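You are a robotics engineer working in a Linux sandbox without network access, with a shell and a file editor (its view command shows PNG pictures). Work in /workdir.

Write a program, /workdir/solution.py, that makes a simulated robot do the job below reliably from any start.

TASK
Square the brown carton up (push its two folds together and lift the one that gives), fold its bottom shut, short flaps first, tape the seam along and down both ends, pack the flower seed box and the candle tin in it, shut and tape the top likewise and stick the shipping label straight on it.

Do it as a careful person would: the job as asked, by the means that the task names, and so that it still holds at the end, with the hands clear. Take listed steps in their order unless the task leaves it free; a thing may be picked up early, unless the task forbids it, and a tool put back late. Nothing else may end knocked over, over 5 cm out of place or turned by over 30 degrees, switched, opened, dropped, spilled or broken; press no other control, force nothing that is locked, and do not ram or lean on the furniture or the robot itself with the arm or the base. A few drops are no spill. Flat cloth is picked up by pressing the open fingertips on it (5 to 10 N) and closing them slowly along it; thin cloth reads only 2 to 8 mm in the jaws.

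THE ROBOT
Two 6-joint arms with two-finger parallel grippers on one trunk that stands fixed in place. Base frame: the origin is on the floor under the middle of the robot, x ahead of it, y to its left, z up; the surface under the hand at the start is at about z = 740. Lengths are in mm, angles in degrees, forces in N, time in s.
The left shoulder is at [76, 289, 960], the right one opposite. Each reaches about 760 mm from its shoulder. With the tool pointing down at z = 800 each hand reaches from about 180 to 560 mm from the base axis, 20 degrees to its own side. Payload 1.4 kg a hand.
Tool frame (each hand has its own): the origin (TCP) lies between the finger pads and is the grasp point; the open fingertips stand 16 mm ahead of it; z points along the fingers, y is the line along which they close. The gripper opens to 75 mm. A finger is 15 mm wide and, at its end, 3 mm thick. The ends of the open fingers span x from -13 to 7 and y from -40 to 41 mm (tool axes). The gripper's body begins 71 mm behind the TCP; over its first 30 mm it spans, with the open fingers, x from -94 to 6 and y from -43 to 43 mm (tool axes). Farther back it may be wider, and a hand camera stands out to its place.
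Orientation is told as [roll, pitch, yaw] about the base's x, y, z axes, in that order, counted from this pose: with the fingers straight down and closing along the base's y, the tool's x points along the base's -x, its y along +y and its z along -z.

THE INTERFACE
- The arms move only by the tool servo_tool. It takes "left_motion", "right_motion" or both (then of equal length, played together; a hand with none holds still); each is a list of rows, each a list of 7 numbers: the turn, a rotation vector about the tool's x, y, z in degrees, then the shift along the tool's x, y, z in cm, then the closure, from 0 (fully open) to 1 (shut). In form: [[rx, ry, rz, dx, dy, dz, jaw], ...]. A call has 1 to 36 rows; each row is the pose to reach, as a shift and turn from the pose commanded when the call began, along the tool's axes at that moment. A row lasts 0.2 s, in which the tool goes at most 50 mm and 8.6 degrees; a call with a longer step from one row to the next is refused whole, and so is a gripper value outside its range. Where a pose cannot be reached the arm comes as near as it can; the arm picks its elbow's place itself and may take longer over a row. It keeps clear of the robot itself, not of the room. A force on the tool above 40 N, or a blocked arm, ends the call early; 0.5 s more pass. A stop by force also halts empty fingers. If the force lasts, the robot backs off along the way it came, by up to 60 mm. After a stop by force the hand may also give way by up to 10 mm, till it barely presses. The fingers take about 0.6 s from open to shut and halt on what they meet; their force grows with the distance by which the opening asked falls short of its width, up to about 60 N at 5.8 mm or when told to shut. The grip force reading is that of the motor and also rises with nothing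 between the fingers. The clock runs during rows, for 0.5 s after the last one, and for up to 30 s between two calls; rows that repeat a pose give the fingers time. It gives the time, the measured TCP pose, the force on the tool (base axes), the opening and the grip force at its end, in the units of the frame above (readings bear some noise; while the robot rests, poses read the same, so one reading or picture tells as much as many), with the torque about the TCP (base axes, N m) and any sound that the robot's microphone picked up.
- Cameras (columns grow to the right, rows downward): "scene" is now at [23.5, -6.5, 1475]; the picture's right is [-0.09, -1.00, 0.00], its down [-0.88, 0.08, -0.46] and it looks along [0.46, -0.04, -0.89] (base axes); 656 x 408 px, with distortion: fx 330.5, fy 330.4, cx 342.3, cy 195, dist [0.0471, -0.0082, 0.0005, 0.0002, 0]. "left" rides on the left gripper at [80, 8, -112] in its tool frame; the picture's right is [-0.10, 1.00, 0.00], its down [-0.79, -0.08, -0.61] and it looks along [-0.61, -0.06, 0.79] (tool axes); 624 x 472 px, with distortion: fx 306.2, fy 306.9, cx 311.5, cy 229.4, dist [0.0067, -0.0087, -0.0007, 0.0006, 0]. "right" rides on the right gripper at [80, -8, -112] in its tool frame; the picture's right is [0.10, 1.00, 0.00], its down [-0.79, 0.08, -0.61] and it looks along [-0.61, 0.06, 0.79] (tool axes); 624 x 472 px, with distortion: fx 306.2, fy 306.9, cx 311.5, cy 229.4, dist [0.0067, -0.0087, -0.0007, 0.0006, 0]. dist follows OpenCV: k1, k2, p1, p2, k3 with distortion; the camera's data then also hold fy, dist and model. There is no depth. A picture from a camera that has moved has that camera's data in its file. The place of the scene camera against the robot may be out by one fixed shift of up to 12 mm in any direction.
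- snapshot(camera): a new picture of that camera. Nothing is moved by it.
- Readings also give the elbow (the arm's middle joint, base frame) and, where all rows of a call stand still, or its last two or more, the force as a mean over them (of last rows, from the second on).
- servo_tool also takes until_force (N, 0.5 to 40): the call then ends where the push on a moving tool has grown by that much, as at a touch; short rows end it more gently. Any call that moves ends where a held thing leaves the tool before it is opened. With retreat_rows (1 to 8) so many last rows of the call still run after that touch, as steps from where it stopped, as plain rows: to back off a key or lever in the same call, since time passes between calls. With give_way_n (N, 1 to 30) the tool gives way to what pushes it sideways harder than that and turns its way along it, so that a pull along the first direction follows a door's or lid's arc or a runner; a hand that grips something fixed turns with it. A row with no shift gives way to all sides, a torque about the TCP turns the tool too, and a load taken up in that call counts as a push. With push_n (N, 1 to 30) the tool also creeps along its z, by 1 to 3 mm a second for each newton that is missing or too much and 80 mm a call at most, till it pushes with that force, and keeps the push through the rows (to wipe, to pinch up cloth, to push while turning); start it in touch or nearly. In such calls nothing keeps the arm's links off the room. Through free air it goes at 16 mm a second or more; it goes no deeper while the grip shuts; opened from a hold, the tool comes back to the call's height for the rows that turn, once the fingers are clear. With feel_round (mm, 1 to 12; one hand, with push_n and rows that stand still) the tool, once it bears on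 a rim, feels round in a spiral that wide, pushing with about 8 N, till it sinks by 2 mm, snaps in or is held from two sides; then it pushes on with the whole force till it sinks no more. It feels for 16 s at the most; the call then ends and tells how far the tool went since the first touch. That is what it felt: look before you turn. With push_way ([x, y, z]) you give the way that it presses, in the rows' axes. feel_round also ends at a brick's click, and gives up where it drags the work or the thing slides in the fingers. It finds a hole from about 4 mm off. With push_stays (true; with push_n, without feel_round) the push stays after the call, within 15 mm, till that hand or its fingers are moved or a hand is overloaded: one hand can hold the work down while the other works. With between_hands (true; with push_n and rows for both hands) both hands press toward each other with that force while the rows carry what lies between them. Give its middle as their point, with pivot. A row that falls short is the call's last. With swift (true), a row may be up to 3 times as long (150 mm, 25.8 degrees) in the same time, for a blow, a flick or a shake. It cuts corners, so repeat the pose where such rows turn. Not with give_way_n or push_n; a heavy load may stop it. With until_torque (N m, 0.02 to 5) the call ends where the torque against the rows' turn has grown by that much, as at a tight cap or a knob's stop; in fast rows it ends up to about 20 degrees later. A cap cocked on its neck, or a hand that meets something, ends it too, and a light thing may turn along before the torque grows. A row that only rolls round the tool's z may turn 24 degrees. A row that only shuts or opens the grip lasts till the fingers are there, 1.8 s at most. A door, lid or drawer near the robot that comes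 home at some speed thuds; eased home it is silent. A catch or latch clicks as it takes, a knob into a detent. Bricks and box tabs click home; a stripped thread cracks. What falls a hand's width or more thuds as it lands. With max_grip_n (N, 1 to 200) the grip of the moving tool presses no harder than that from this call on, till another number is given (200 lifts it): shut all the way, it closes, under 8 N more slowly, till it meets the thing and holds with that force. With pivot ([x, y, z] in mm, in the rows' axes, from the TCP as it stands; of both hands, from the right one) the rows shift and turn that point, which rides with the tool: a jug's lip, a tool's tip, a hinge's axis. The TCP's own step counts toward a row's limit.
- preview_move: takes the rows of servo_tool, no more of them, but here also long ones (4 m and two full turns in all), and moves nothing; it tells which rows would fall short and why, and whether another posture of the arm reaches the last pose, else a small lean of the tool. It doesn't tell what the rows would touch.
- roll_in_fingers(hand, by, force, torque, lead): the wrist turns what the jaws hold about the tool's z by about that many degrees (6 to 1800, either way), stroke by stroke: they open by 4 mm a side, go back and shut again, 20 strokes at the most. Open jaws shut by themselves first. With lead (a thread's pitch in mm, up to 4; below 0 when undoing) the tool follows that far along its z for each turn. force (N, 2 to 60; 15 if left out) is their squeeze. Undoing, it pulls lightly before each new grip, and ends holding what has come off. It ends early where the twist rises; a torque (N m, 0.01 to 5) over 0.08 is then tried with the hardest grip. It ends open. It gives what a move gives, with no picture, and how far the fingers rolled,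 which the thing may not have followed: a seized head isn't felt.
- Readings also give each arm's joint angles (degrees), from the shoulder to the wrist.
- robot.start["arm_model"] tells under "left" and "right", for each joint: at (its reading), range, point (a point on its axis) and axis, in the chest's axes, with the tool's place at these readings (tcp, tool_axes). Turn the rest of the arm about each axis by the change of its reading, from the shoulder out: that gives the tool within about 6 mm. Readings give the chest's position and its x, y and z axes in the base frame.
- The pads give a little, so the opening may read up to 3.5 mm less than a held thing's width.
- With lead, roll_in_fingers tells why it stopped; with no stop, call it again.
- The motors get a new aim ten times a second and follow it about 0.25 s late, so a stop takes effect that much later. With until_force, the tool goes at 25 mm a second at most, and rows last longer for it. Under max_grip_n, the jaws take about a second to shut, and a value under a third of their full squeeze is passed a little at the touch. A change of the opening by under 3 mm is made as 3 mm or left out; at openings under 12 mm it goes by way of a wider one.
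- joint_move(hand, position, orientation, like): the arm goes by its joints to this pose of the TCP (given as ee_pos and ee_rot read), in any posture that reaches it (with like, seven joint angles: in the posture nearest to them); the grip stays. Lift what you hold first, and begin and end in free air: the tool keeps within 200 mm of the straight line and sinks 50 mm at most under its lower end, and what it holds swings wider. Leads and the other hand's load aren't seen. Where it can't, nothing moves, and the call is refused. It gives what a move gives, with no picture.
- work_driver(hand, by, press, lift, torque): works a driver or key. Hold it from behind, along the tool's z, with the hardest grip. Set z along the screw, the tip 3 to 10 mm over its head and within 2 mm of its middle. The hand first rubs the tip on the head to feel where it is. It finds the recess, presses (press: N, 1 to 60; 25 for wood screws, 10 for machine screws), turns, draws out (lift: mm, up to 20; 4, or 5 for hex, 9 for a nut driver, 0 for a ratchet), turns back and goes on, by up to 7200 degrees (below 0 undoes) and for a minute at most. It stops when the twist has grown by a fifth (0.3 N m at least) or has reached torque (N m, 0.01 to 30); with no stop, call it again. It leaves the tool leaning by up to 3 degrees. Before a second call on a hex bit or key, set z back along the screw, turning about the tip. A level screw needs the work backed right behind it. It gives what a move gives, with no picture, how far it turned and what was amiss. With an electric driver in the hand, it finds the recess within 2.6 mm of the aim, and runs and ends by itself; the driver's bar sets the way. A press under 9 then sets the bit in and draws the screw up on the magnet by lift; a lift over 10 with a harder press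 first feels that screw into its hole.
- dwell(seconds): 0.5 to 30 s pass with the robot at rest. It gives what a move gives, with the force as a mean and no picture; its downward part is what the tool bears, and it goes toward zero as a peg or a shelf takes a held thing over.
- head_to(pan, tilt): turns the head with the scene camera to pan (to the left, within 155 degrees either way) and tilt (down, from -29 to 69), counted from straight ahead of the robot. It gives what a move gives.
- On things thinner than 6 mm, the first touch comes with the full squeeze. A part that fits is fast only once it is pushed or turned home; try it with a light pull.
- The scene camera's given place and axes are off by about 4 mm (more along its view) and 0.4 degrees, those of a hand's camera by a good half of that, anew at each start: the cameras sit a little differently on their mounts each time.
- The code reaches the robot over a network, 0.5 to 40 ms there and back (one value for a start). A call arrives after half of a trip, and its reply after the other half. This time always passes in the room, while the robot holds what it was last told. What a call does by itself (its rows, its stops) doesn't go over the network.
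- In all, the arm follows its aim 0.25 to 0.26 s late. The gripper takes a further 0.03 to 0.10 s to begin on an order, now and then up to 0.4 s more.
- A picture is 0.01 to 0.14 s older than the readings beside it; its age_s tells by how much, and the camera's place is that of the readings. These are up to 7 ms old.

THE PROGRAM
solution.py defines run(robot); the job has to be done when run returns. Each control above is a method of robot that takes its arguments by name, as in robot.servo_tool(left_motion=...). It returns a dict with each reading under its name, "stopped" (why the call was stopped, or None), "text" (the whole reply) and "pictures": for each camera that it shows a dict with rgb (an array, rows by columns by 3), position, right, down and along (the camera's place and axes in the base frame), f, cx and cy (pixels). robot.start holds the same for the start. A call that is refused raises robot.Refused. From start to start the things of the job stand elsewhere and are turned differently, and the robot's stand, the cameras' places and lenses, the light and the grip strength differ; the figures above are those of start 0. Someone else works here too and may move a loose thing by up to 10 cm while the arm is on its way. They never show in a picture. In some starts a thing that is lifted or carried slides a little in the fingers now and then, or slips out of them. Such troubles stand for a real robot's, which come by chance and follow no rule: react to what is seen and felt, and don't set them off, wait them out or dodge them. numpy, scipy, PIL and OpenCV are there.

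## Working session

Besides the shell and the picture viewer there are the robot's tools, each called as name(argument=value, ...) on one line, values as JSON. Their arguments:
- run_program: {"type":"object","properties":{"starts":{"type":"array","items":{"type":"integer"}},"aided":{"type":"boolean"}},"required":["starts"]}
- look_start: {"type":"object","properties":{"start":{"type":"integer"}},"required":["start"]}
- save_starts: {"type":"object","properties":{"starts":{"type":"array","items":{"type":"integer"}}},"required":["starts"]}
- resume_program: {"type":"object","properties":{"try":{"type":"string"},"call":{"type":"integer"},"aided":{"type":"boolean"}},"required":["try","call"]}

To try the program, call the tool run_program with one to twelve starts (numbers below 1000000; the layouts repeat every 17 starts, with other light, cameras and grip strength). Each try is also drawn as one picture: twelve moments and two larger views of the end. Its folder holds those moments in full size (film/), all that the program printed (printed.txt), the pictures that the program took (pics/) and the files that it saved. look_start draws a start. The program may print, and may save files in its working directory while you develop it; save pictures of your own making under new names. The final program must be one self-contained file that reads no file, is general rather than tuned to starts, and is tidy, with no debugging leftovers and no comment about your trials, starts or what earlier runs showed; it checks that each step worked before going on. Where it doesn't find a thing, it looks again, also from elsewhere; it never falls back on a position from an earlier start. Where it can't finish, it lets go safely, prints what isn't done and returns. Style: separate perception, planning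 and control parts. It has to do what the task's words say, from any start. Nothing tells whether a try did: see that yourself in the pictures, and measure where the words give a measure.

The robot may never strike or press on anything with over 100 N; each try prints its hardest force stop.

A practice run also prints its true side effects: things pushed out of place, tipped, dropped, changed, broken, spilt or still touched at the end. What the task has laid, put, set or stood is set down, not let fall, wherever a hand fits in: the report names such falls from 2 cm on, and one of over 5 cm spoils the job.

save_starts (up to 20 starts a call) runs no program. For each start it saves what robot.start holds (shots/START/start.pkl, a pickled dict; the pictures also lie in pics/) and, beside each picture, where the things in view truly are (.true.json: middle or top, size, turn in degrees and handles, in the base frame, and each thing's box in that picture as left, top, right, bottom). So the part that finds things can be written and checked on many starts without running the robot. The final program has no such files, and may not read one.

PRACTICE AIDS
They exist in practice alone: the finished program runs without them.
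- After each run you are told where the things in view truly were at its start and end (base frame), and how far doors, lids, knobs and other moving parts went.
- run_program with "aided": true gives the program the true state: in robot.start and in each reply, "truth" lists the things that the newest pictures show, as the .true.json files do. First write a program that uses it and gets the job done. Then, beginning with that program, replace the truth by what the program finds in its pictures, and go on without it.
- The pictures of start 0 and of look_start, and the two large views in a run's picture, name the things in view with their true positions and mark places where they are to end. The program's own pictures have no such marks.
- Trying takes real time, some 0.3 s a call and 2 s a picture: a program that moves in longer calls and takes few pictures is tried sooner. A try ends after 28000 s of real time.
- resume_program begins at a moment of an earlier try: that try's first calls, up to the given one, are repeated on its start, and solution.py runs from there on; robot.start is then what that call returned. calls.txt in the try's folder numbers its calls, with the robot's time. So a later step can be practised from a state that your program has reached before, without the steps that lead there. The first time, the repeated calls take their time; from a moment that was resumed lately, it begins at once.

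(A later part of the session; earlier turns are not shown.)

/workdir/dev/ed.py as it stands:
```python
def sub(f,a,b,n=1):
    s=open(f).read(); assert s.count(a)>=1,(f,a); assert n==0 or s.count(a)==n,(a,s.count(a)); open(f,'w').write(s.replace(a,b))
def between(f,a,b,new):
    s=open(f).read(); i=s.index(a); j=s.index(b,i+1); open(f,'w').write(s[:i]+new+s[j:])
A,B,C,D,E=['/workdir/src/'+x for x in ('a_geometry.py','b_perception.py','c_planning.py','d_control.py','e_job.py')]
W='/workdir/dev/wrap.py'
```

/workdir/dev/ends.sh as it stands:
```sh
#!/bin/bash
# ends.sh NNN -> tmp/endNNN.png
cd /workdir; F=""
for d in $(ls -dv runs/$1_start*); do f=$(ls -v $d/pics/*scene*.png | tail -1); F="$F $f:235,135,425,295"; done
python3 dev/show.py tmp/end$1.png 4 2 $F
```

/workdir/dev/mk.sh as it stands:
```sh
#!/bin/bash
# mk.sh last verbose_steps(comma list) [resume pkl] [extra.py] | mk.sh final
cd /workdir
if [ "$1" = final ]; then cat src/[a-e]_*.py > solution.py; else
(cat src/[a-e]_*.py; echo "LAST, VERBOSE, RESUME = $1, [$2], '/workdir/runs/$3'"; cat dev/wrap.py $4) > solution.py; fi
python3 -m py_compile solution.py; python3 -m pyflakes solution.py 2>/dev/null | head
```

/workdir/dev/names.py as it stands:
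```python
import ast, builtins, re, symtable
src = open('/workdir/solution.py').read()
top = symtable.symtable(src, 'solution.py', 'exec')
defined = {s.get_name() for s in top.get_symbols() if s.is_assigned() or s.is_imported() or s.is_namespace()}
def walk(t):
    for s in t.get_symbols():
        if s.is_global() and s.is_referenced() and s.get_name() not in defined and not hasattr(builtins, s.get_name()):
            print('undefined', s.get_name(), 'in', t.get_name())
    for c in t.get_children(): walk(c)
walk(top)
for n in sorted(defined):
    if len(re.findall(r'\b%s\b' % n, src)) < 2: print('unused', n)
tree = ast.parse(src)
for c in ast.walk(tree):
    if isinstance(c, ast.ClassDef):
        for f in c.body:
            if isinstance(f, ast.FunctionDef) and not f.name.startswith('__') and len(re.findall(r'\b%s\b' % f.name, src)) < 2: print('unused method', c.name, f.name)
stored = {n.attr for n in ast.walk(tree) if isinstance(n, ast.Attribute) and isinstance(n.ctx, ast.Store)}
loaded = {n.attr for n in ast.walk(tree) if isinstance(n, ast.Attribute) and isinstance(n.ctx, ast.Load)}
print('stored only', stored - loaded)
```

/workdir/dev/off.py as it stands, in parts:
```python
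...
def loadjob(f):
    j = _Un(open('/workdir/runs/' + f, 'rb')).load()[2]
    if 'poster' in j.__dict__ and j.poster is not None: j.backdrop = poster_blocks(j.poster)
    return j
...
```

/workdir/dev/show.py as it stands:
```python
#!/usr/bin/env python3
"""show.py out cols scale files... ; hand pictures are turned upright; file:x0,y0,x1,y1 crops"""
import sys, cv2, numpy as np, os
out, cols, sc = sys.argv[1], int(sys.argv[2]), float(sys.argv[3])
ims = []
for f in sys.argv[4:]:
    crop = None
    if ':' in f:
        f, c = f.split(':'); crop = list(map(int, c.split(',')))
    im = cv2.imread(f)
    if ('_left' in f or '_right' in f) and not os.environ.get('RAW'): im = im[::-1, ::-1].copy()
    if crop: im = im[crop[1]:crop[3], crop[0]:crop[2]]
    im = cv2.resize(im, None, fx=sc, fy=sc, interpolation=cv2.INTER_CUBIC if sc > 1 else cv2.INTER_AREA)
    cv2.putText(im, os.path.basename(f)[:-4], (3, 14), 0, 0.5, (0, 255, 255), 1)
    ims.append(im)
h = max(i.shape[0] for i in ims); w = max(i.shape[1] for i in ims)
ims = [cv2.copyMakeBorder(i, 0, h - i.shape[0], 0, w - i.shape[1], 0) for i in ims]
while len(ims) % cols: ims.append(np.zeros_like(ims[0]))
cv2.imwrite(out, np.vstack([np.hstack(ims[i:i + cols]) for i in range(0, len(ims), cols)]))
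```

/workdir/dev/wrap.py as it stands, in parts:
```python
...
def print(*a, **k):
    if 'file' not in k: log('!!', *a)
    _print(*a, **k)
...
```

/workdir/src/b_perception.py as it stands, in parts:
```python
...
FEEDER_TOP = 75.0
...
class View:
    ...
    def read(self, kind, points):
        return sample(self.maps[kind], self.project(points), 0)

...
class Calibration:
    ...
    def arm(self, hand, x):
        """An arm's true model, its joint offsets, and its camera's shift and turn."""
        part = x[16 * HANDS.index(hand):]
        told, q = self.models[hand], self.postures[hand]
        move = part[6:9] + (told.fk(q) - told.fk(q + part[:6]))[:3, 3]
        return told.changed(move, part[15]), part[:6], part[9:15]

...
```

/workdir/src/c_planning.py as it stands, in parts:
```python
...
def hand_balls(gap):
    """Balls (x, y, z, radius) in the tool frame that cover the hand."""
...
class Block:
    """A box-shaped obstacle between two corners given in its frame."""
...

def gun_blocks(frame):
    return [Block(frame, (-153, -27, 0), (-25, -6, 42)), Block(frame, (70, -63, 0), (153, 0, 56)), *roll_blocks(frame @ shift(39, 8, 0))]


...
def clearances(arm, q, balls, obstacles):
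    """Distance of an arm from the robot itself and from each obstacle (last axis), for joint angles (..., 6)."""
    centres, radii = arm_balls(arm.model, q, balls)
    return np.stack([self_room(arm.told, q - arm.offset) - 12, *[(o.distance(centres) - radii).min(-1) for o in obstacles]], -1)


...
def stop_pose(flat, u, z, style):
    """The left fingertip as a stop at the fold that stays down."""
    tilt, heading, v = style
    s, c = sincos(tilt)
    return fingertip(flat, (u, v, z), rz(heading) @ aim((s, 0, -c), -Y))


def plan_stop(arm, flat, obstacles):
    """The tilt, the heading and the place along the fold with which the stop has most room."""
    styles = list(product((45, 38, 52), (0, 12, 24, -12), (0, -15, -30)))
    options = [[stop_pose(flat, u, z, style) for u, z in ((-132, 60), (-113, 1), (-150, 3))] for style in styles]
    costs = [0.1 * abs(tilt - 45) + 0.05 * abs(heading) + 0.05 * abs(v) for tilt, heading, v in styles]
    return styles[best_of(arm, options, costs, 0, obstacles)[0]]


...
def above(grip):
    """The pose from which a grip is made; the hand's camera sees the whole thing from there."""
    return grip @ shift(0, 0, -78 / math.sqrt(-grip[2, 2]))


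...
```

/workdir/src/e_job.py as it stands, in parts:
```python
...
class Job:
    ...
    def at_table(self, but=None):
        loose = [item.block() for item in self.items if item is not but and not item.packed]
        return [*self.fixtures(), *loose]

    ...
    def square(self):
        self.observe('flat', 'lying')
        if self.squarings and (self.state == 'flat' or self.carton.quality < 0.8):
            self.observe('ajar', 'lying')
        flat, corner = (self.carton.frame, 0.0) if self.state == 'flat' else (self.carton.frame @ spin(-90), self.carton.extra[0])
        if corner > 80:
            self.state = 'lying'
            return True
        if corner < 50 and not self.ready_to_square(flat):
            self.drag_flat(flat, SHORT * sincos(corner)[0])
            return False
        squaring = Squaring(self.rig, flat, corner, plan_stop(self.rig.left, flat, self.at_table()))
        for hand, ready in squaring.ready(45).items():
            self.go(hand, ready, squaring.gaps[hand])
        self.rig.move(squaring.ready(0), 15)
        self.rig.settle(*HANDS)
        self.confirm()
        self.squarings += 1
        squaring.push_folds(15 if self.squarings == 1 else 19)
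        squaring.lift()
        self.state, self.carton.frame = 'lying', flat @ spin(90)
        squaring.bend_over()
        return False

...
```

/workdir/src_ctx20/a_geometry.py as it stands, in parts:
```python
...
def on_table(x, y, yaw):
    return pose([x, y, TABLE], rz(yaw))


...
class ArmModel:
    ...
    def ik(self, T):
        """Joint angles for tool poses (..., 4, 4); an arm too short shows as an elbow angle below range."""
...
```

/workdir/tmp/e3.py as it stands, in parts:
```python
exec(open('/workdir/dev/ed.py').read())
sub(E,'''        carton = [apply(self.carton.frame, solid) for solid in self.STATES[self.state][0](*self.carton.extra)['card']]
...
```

```bash
cd /workdir && cat > tmp/t5.py <<'EOF'
exec(open('/workdir/dev/off.py').read())
from collections import Counter
c=Counter()
for f in sorted(glob.glob('/workdir/runs/1[1-4]*/state7.pkl')):
    job=loadjob(f[14:]); arm=job.rig.left; flat=job.carton.frame; n=int(f.split('start')[1].split('/')[0])
    if job.state!='flat': continue
    pad_=Block(job.feeder,(-69,-50,0),(0,50,FEEDER_TOP+12))
    a,b=plan_stop(arm,flat,job.at_table()),plan_stop(arm,flat,[*job.at_table(),pad_])
    room=lambda st: min(clearances(arm,arm.model.ik(stop_pose(flat,u,z,st)),hand_balls(0),job.at_table()).min() for u,z in ((-132,60),(-130,35),(-127,12),(-113,1),(-150,3)))
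    if a!=b or a!=(45,0,0): print(f[14:26],n%17,a,round(room(a)),b,round(room(b)))
    else: c[n%17]+=1
print(c)
EOF
python3 tmp/t5.py
```

```text
114_start115 13 (45, 24, 0) 20 (45, 24, -15) 23
114_start118 16 (45, 12, -30) 9 (52, 24, -30) 22
114_start119 0 (45, 12, 0) 12 (45, 0, -30) 18
114_start120 1 (45, 12, 0) 11 (45, 12, 0) 11
114_start122 3 (45, 24, 0) 21 (45, 24, -15) 32
114_start124 5 (45, -12, 0) 11 (45, -12, 0) 11
114_start127 8 (45, 0, 0) 15 (45, 12, 0) 16
114_start133 14 (45, 12, 0) 19 (45, 12, 0) 19
117_start121 2 (45, 24, -30) 19 (45, 24, -30) 19
117_start123 4 (45, 24, 0) 21 (45, 24, -15) 31
117_start129 10 (45, 24, 0) 19 (45, 24, -15) 32
117_start132 13 (45, 24, 0) 12 (45, 24, -15) 12
117_start135 16 (45, 12, -30) 9 (52, 24, -30) 24
117_start139 3 (45, 0, 0) 17 (45, 12, 0) 33
117_start152 16 (45, 24, -15) 15 (52, 24, -30) 29
120_start158 5 (45, -12, 0) 15 (45, -12, 0) 15
120_start167 14 (45, 12, 0) 26 (45, 12, 0) 26
121_start167 14 (45, 12, 0) 26 (45, 12, 0) 26
124_start167 14 (45, 12, 0) 26 (45, 12, 0) 26
125_start167 14 (45, 12, 0) 26 (45, 12, 0) 26
126_start167 14 (45, 12, 0) 26 (45, 12, 0) 26
127_start158 5 (45, 12, 0) 13 (45, 12, 0) 13
127_start159 6 (38, 24, 0) 6 (38, 24, 0) 6
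127_start160 7 (45, -12, 0) 19 (45, -12, 0) 19
127_start161 8 (45, 0, 0) 19 (45, 12, 0) 18
127_start162 9 (38, 12, -30) 6 (38, 24, -30) 4
129_start163 10 (45, 24, -15) 14 (45, 24, -30) 17
129_start164 11 (45, 0, -30) 10 (45, 24, -30) 30
129_start165 12 (45, 0, 0) 13 (45, 12, 0) 29
129_start166 13 (45, 24, 0) 21 (45, 24, -15) 22
129_start168 15 (38, -12, 0) 10 (38, -12, 0) 10
129_start170 0 (45, 12, 0) 10 (38, 24, -15) 11
129_start171 1 (45, -12, 0) 14 (45, -12, 0) 14
129_start172 2 (38, -12, 0) 7 (38, -12, 0) 7
129_start173 3 (45, 24, -15) 19 (45, 24, -30) 33
129_start174 4 (45, 24, 0) 16 (45, 24, -15) 28
134_start176 6 (38, 24, 0) 7 (38, 24, 0) 7
134_start177 7 (45, -12, 0) 18 (45, -12, 0) 18
134_start178 8 (45, 0, 0) 13 (45, 12, 0) 24
134_start179 9 (38, 12, -30) 11 (38, 24, -30) 6
134_start180 10 (45, 24, 0) 11 (45, 12, -30) 24
134_start181 11 (45, 24, -15) 12 (52, 24, -30) 28
134_start182 12 (45, 12, 0) 24 (45, 12, 0) 24
134_start183 13 (45, 0, -15) 10 (45, 24, -15) 14
134_start184 14 (45, 12, 0) 13 (45, 12, 0) 13
136_start184 14 (45, 12, 0) 16 (45, 12, 0) 16
136_start185 15 (38, 0, 0) 12 (38, 0, 0) 12
136_start186 16 (45, 12, -30) 9 (52, 24, -30) 26
136_start187 0 (45, 0, -15) 11 (38, 12, -30) 17
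136_start201 14 (45, 12, 0) 14 (45, 12, 0) 14
146_start207 3 (45, 24, -15) 10 (45, 24, -30) 21
146_start208 4 (45, 24, 0) 16 (45, 24, -15) 28
Counter({5: 2, 14: 1})
```

```bash
cd /workdir && sed -i 's/(-69,-50,0),(0,50,FEEDER_TOP+12)/(-62,-43,0),(0,43,FEEDER_TOP+5)/; s/if a!=b or a!=(45,0,0):/if a!=b:/' tmp/t5.py && cat >> tmp/t5.py <<'EOF'
job=loadjob('146_start207/state7.pkl'); print(plan_stop(job.rig.left,on_table(399,-184,-101),[*job.at_table(),Block(job.feeder,(-62,-43,0),(0,43,80))]))
EOF
python3 tmp/t5.py
```

```text
114_start118 16 (45, 12, -30) 9 (45, 24, -30) 20
114_start119 0 (45, 12, 0) 12 (45, 0, -30) 18
114_start127 8 (45, 0, 0) 15 (45, 12, 0) 16
117_start135 16 (45, 12, -30) 9 (45, 24, -30) 21
117_start152 16 (45, 24, -15) 15 (52, 24, -15) 18
129_start164 11 (45, 0, -30) 10 (38, 24, -15) 16
129_start165 12 (45, 0, 0) 13 (45, 12, 0) 29
129_start170 0 (45, 12, 0) 10 (45, 0, -30) 21
134_start178 8 (45, 0, 0) 13 (45, 12, 0) 24
134_start179 9 (38, 12, -30) 11 (38, 24, -15) 7
134_start180 10 (45, 24, 0) 11 (45, 24, -15) 23
134_start181 11 (45, 24, -15) 12 (45, 24, -30) 25
134_start183 13 (45, 0, -15) 10 (45, 24, 0) 13
136_start186 16 (45, 12, -30) 9 (45, 24, -30) 23
136_start187 0 (45, 0, -15) 11 (45, 12, -15) 11
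146_start207 3 (45, 24, -15) 10 (45, 24, -30) 21
146_start208 4 (45, 24, 0) 16 (52, 24, 0) 19
Counter({14: 10, 5: 5, 13: 3, 3: 3, 1: 2, 2: 2, 4: 2, 10: 2, 6: 2, 7: 2, 15: 2, 8: 1, 9: 1, 12: 1})
(45, 24, 0)
```

```bash
cd /workdir && cat > tmp/e4.py <<'EOF'
exec(open('/workdir/dev/ed.py').read())
sub(C,'''def gun_blocks(''','''def overhang_block(feeder):
    """The overhanging label and the room below it, into which a hand does not get from above."""
    return Block(feeder, (-62, -43, 0), (0, 43, FEEDER_TOP + 5))


def gun_blocks(''')
sub(E,"plan_stop(self.rig.left, flat, self.at_table()))","plan_stop(self.rig.left, flat, [*self.at_table(), overhang_block(self.feeder)]))")
EOF
python3 tmp/e4.py; P=runs/145_start205/pics; ls $P/*.png | xargs -n1 basename | sort -n | sed 's/.png//; s/_scene/s/; s/_left/L/; s/_right/R/' | tr '\n' ' '; echo; P=runs/145_start202/pics; ls $P/*.png | xargs -n1 basename | sort -n | sed 's/.png//; s/_scene/s/; s/_left/L/; s/_right/R/' | tr '\n' ' '; dev/ends.sh 145
```

```text
000L 000R 000s 007s 012L 017L 021L 026L 031L 039R 043R 048R 053R 057R 061s 073L 081L 094s 105L 109L 137s 147L 154L 179s 189s 203s 207L 211L 216L 220L 224L 231R 235R 240R 244R 249R 252s 266s 308s 319s 335s 342s 410s 417s 430s 437s 523s 530R 536R 566s 567s 712s 725s 754s 759s 776s 786L 792L 809s 824s 834L 841L 858s 873s 880s 937s 942s 955s 962s 1041s 1047R 1054R 1083s 1084s 1220s 1226L 1228L 1247s 1252s 1327s 
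000L 000R 000s 007s 012L 017L 021L 026L 030L 039R 044R 049R 054R 059R 063s 075L 081L 112s 126s 140s 150s 164s 168L 173L 177L 182L 186L 193R 197R 202R 208R 213R 216s 228s 270s 277s 293s 300s 354s 363s 376s 383s 470s 477s 565s 571R 577R 601s 602s 743s 756s 785s 794s 811s 817L 823L 840s 855s 861L 867L 882s 897s 904s 959s 968s 981s 988s 1056s 1062R 1068R 1096s 1106R 1112R 1139s 1140s 1280s 1288L 1290L 1309s 1316s 1393s 
```

View /workdir/tmp/end145.png

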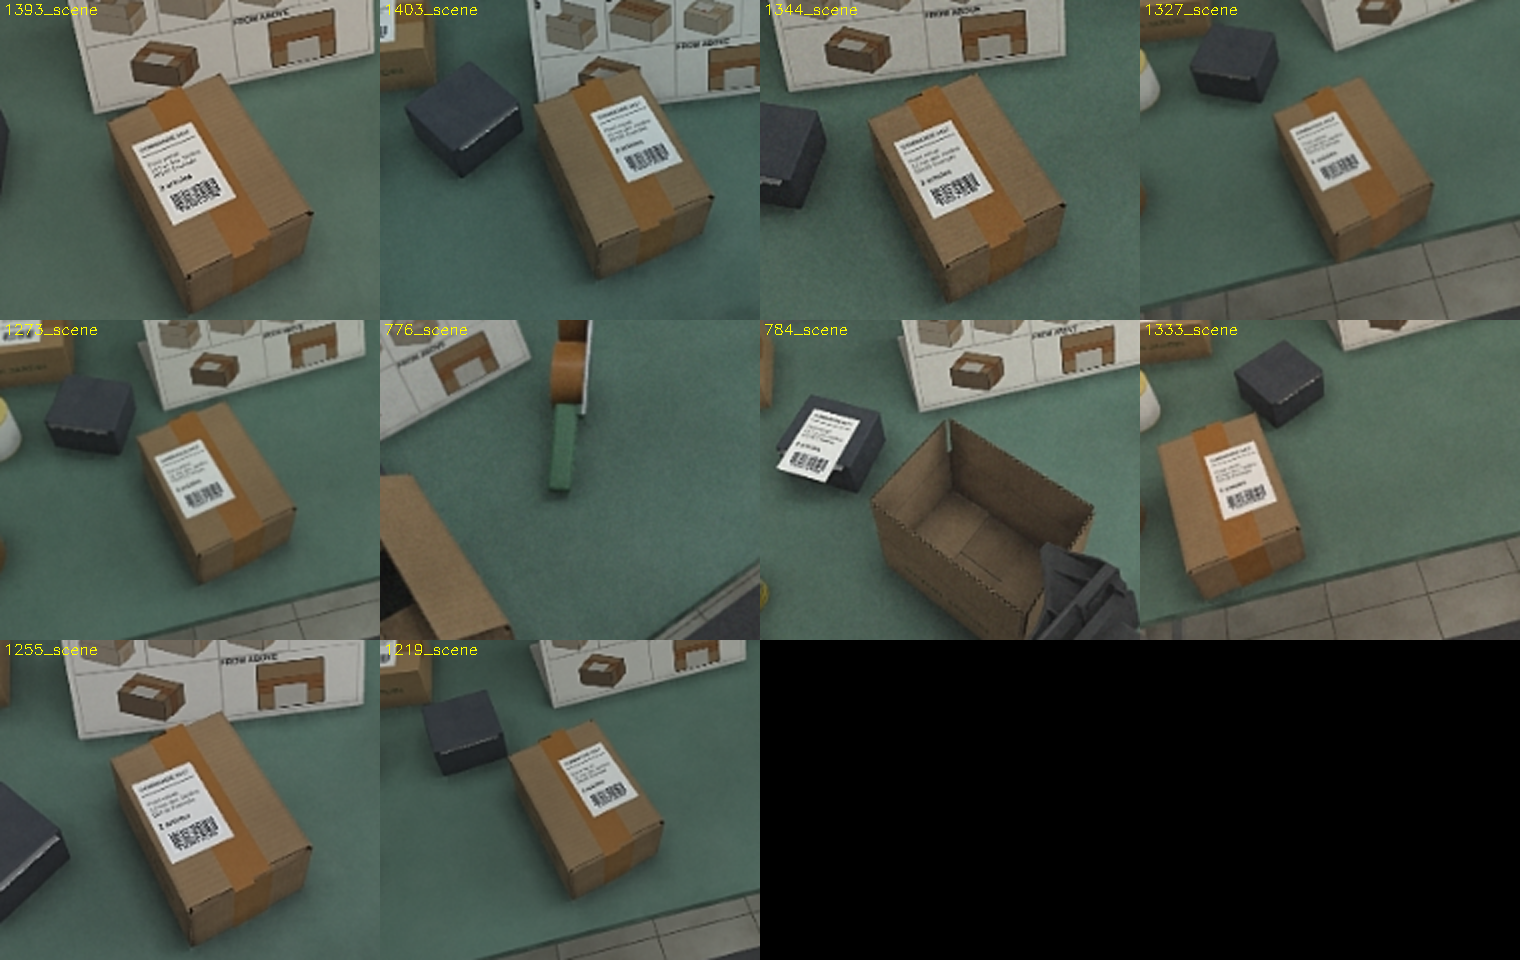

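```bash
cd /workdir && P=runs/145_start205/pics; python3 dev/show.py tmp/a.png 3 0.8 $P/061_scene.png $P/073_left.png $P/081_left.png $P/094_scene.png $P/105_left.png $P/109_left.png
```

```text
(no output)
```

View /workdir/tmp/a.png

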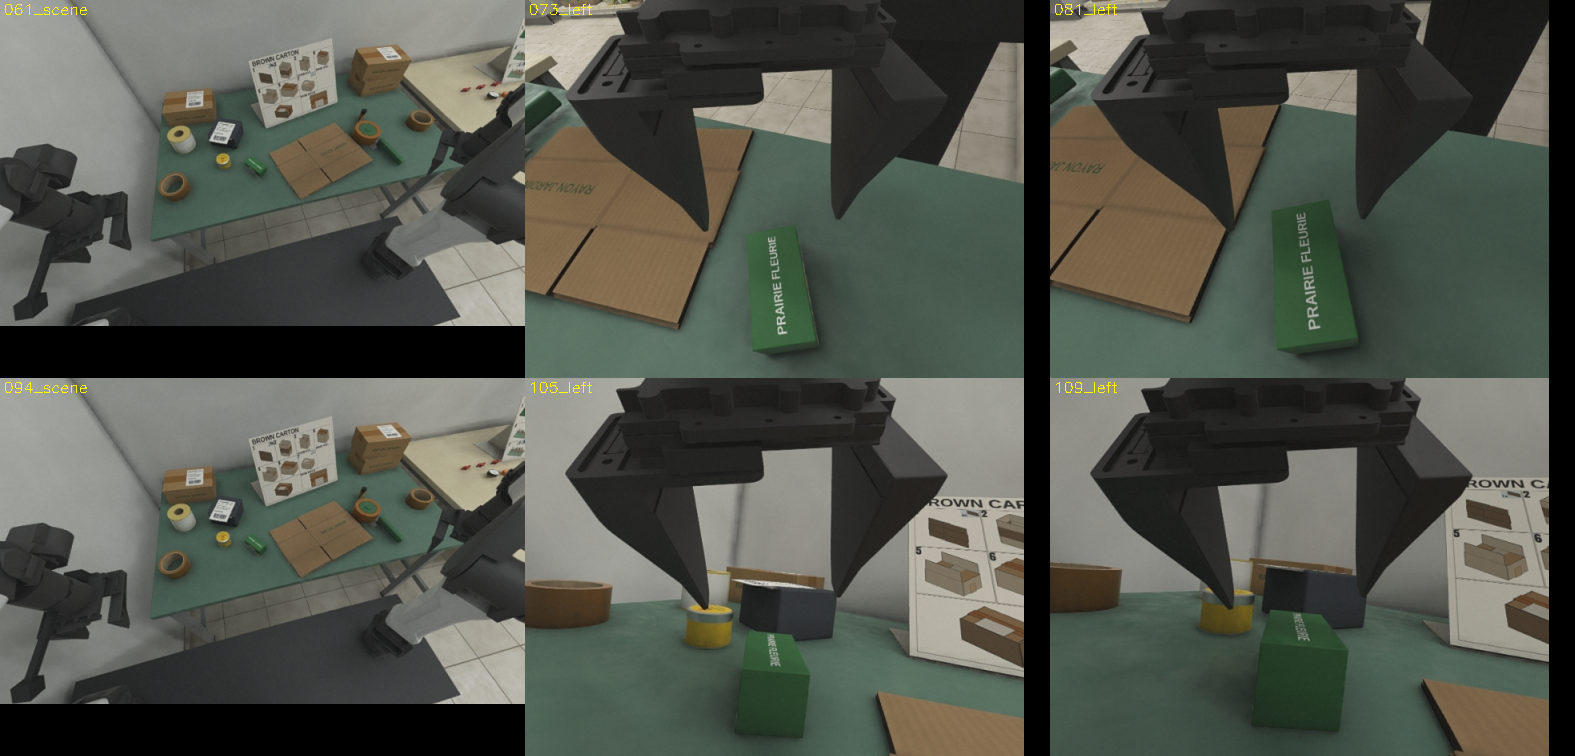

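```bash
cd /workdir && dev/mk.sh final && python3 dev/names.py; awk 'length > 140' solution.py; cp solution.py tmp/final_150.py; rm -rf src_ctx21; cp -r src src_ctx21
```

```text
stored only set()
```

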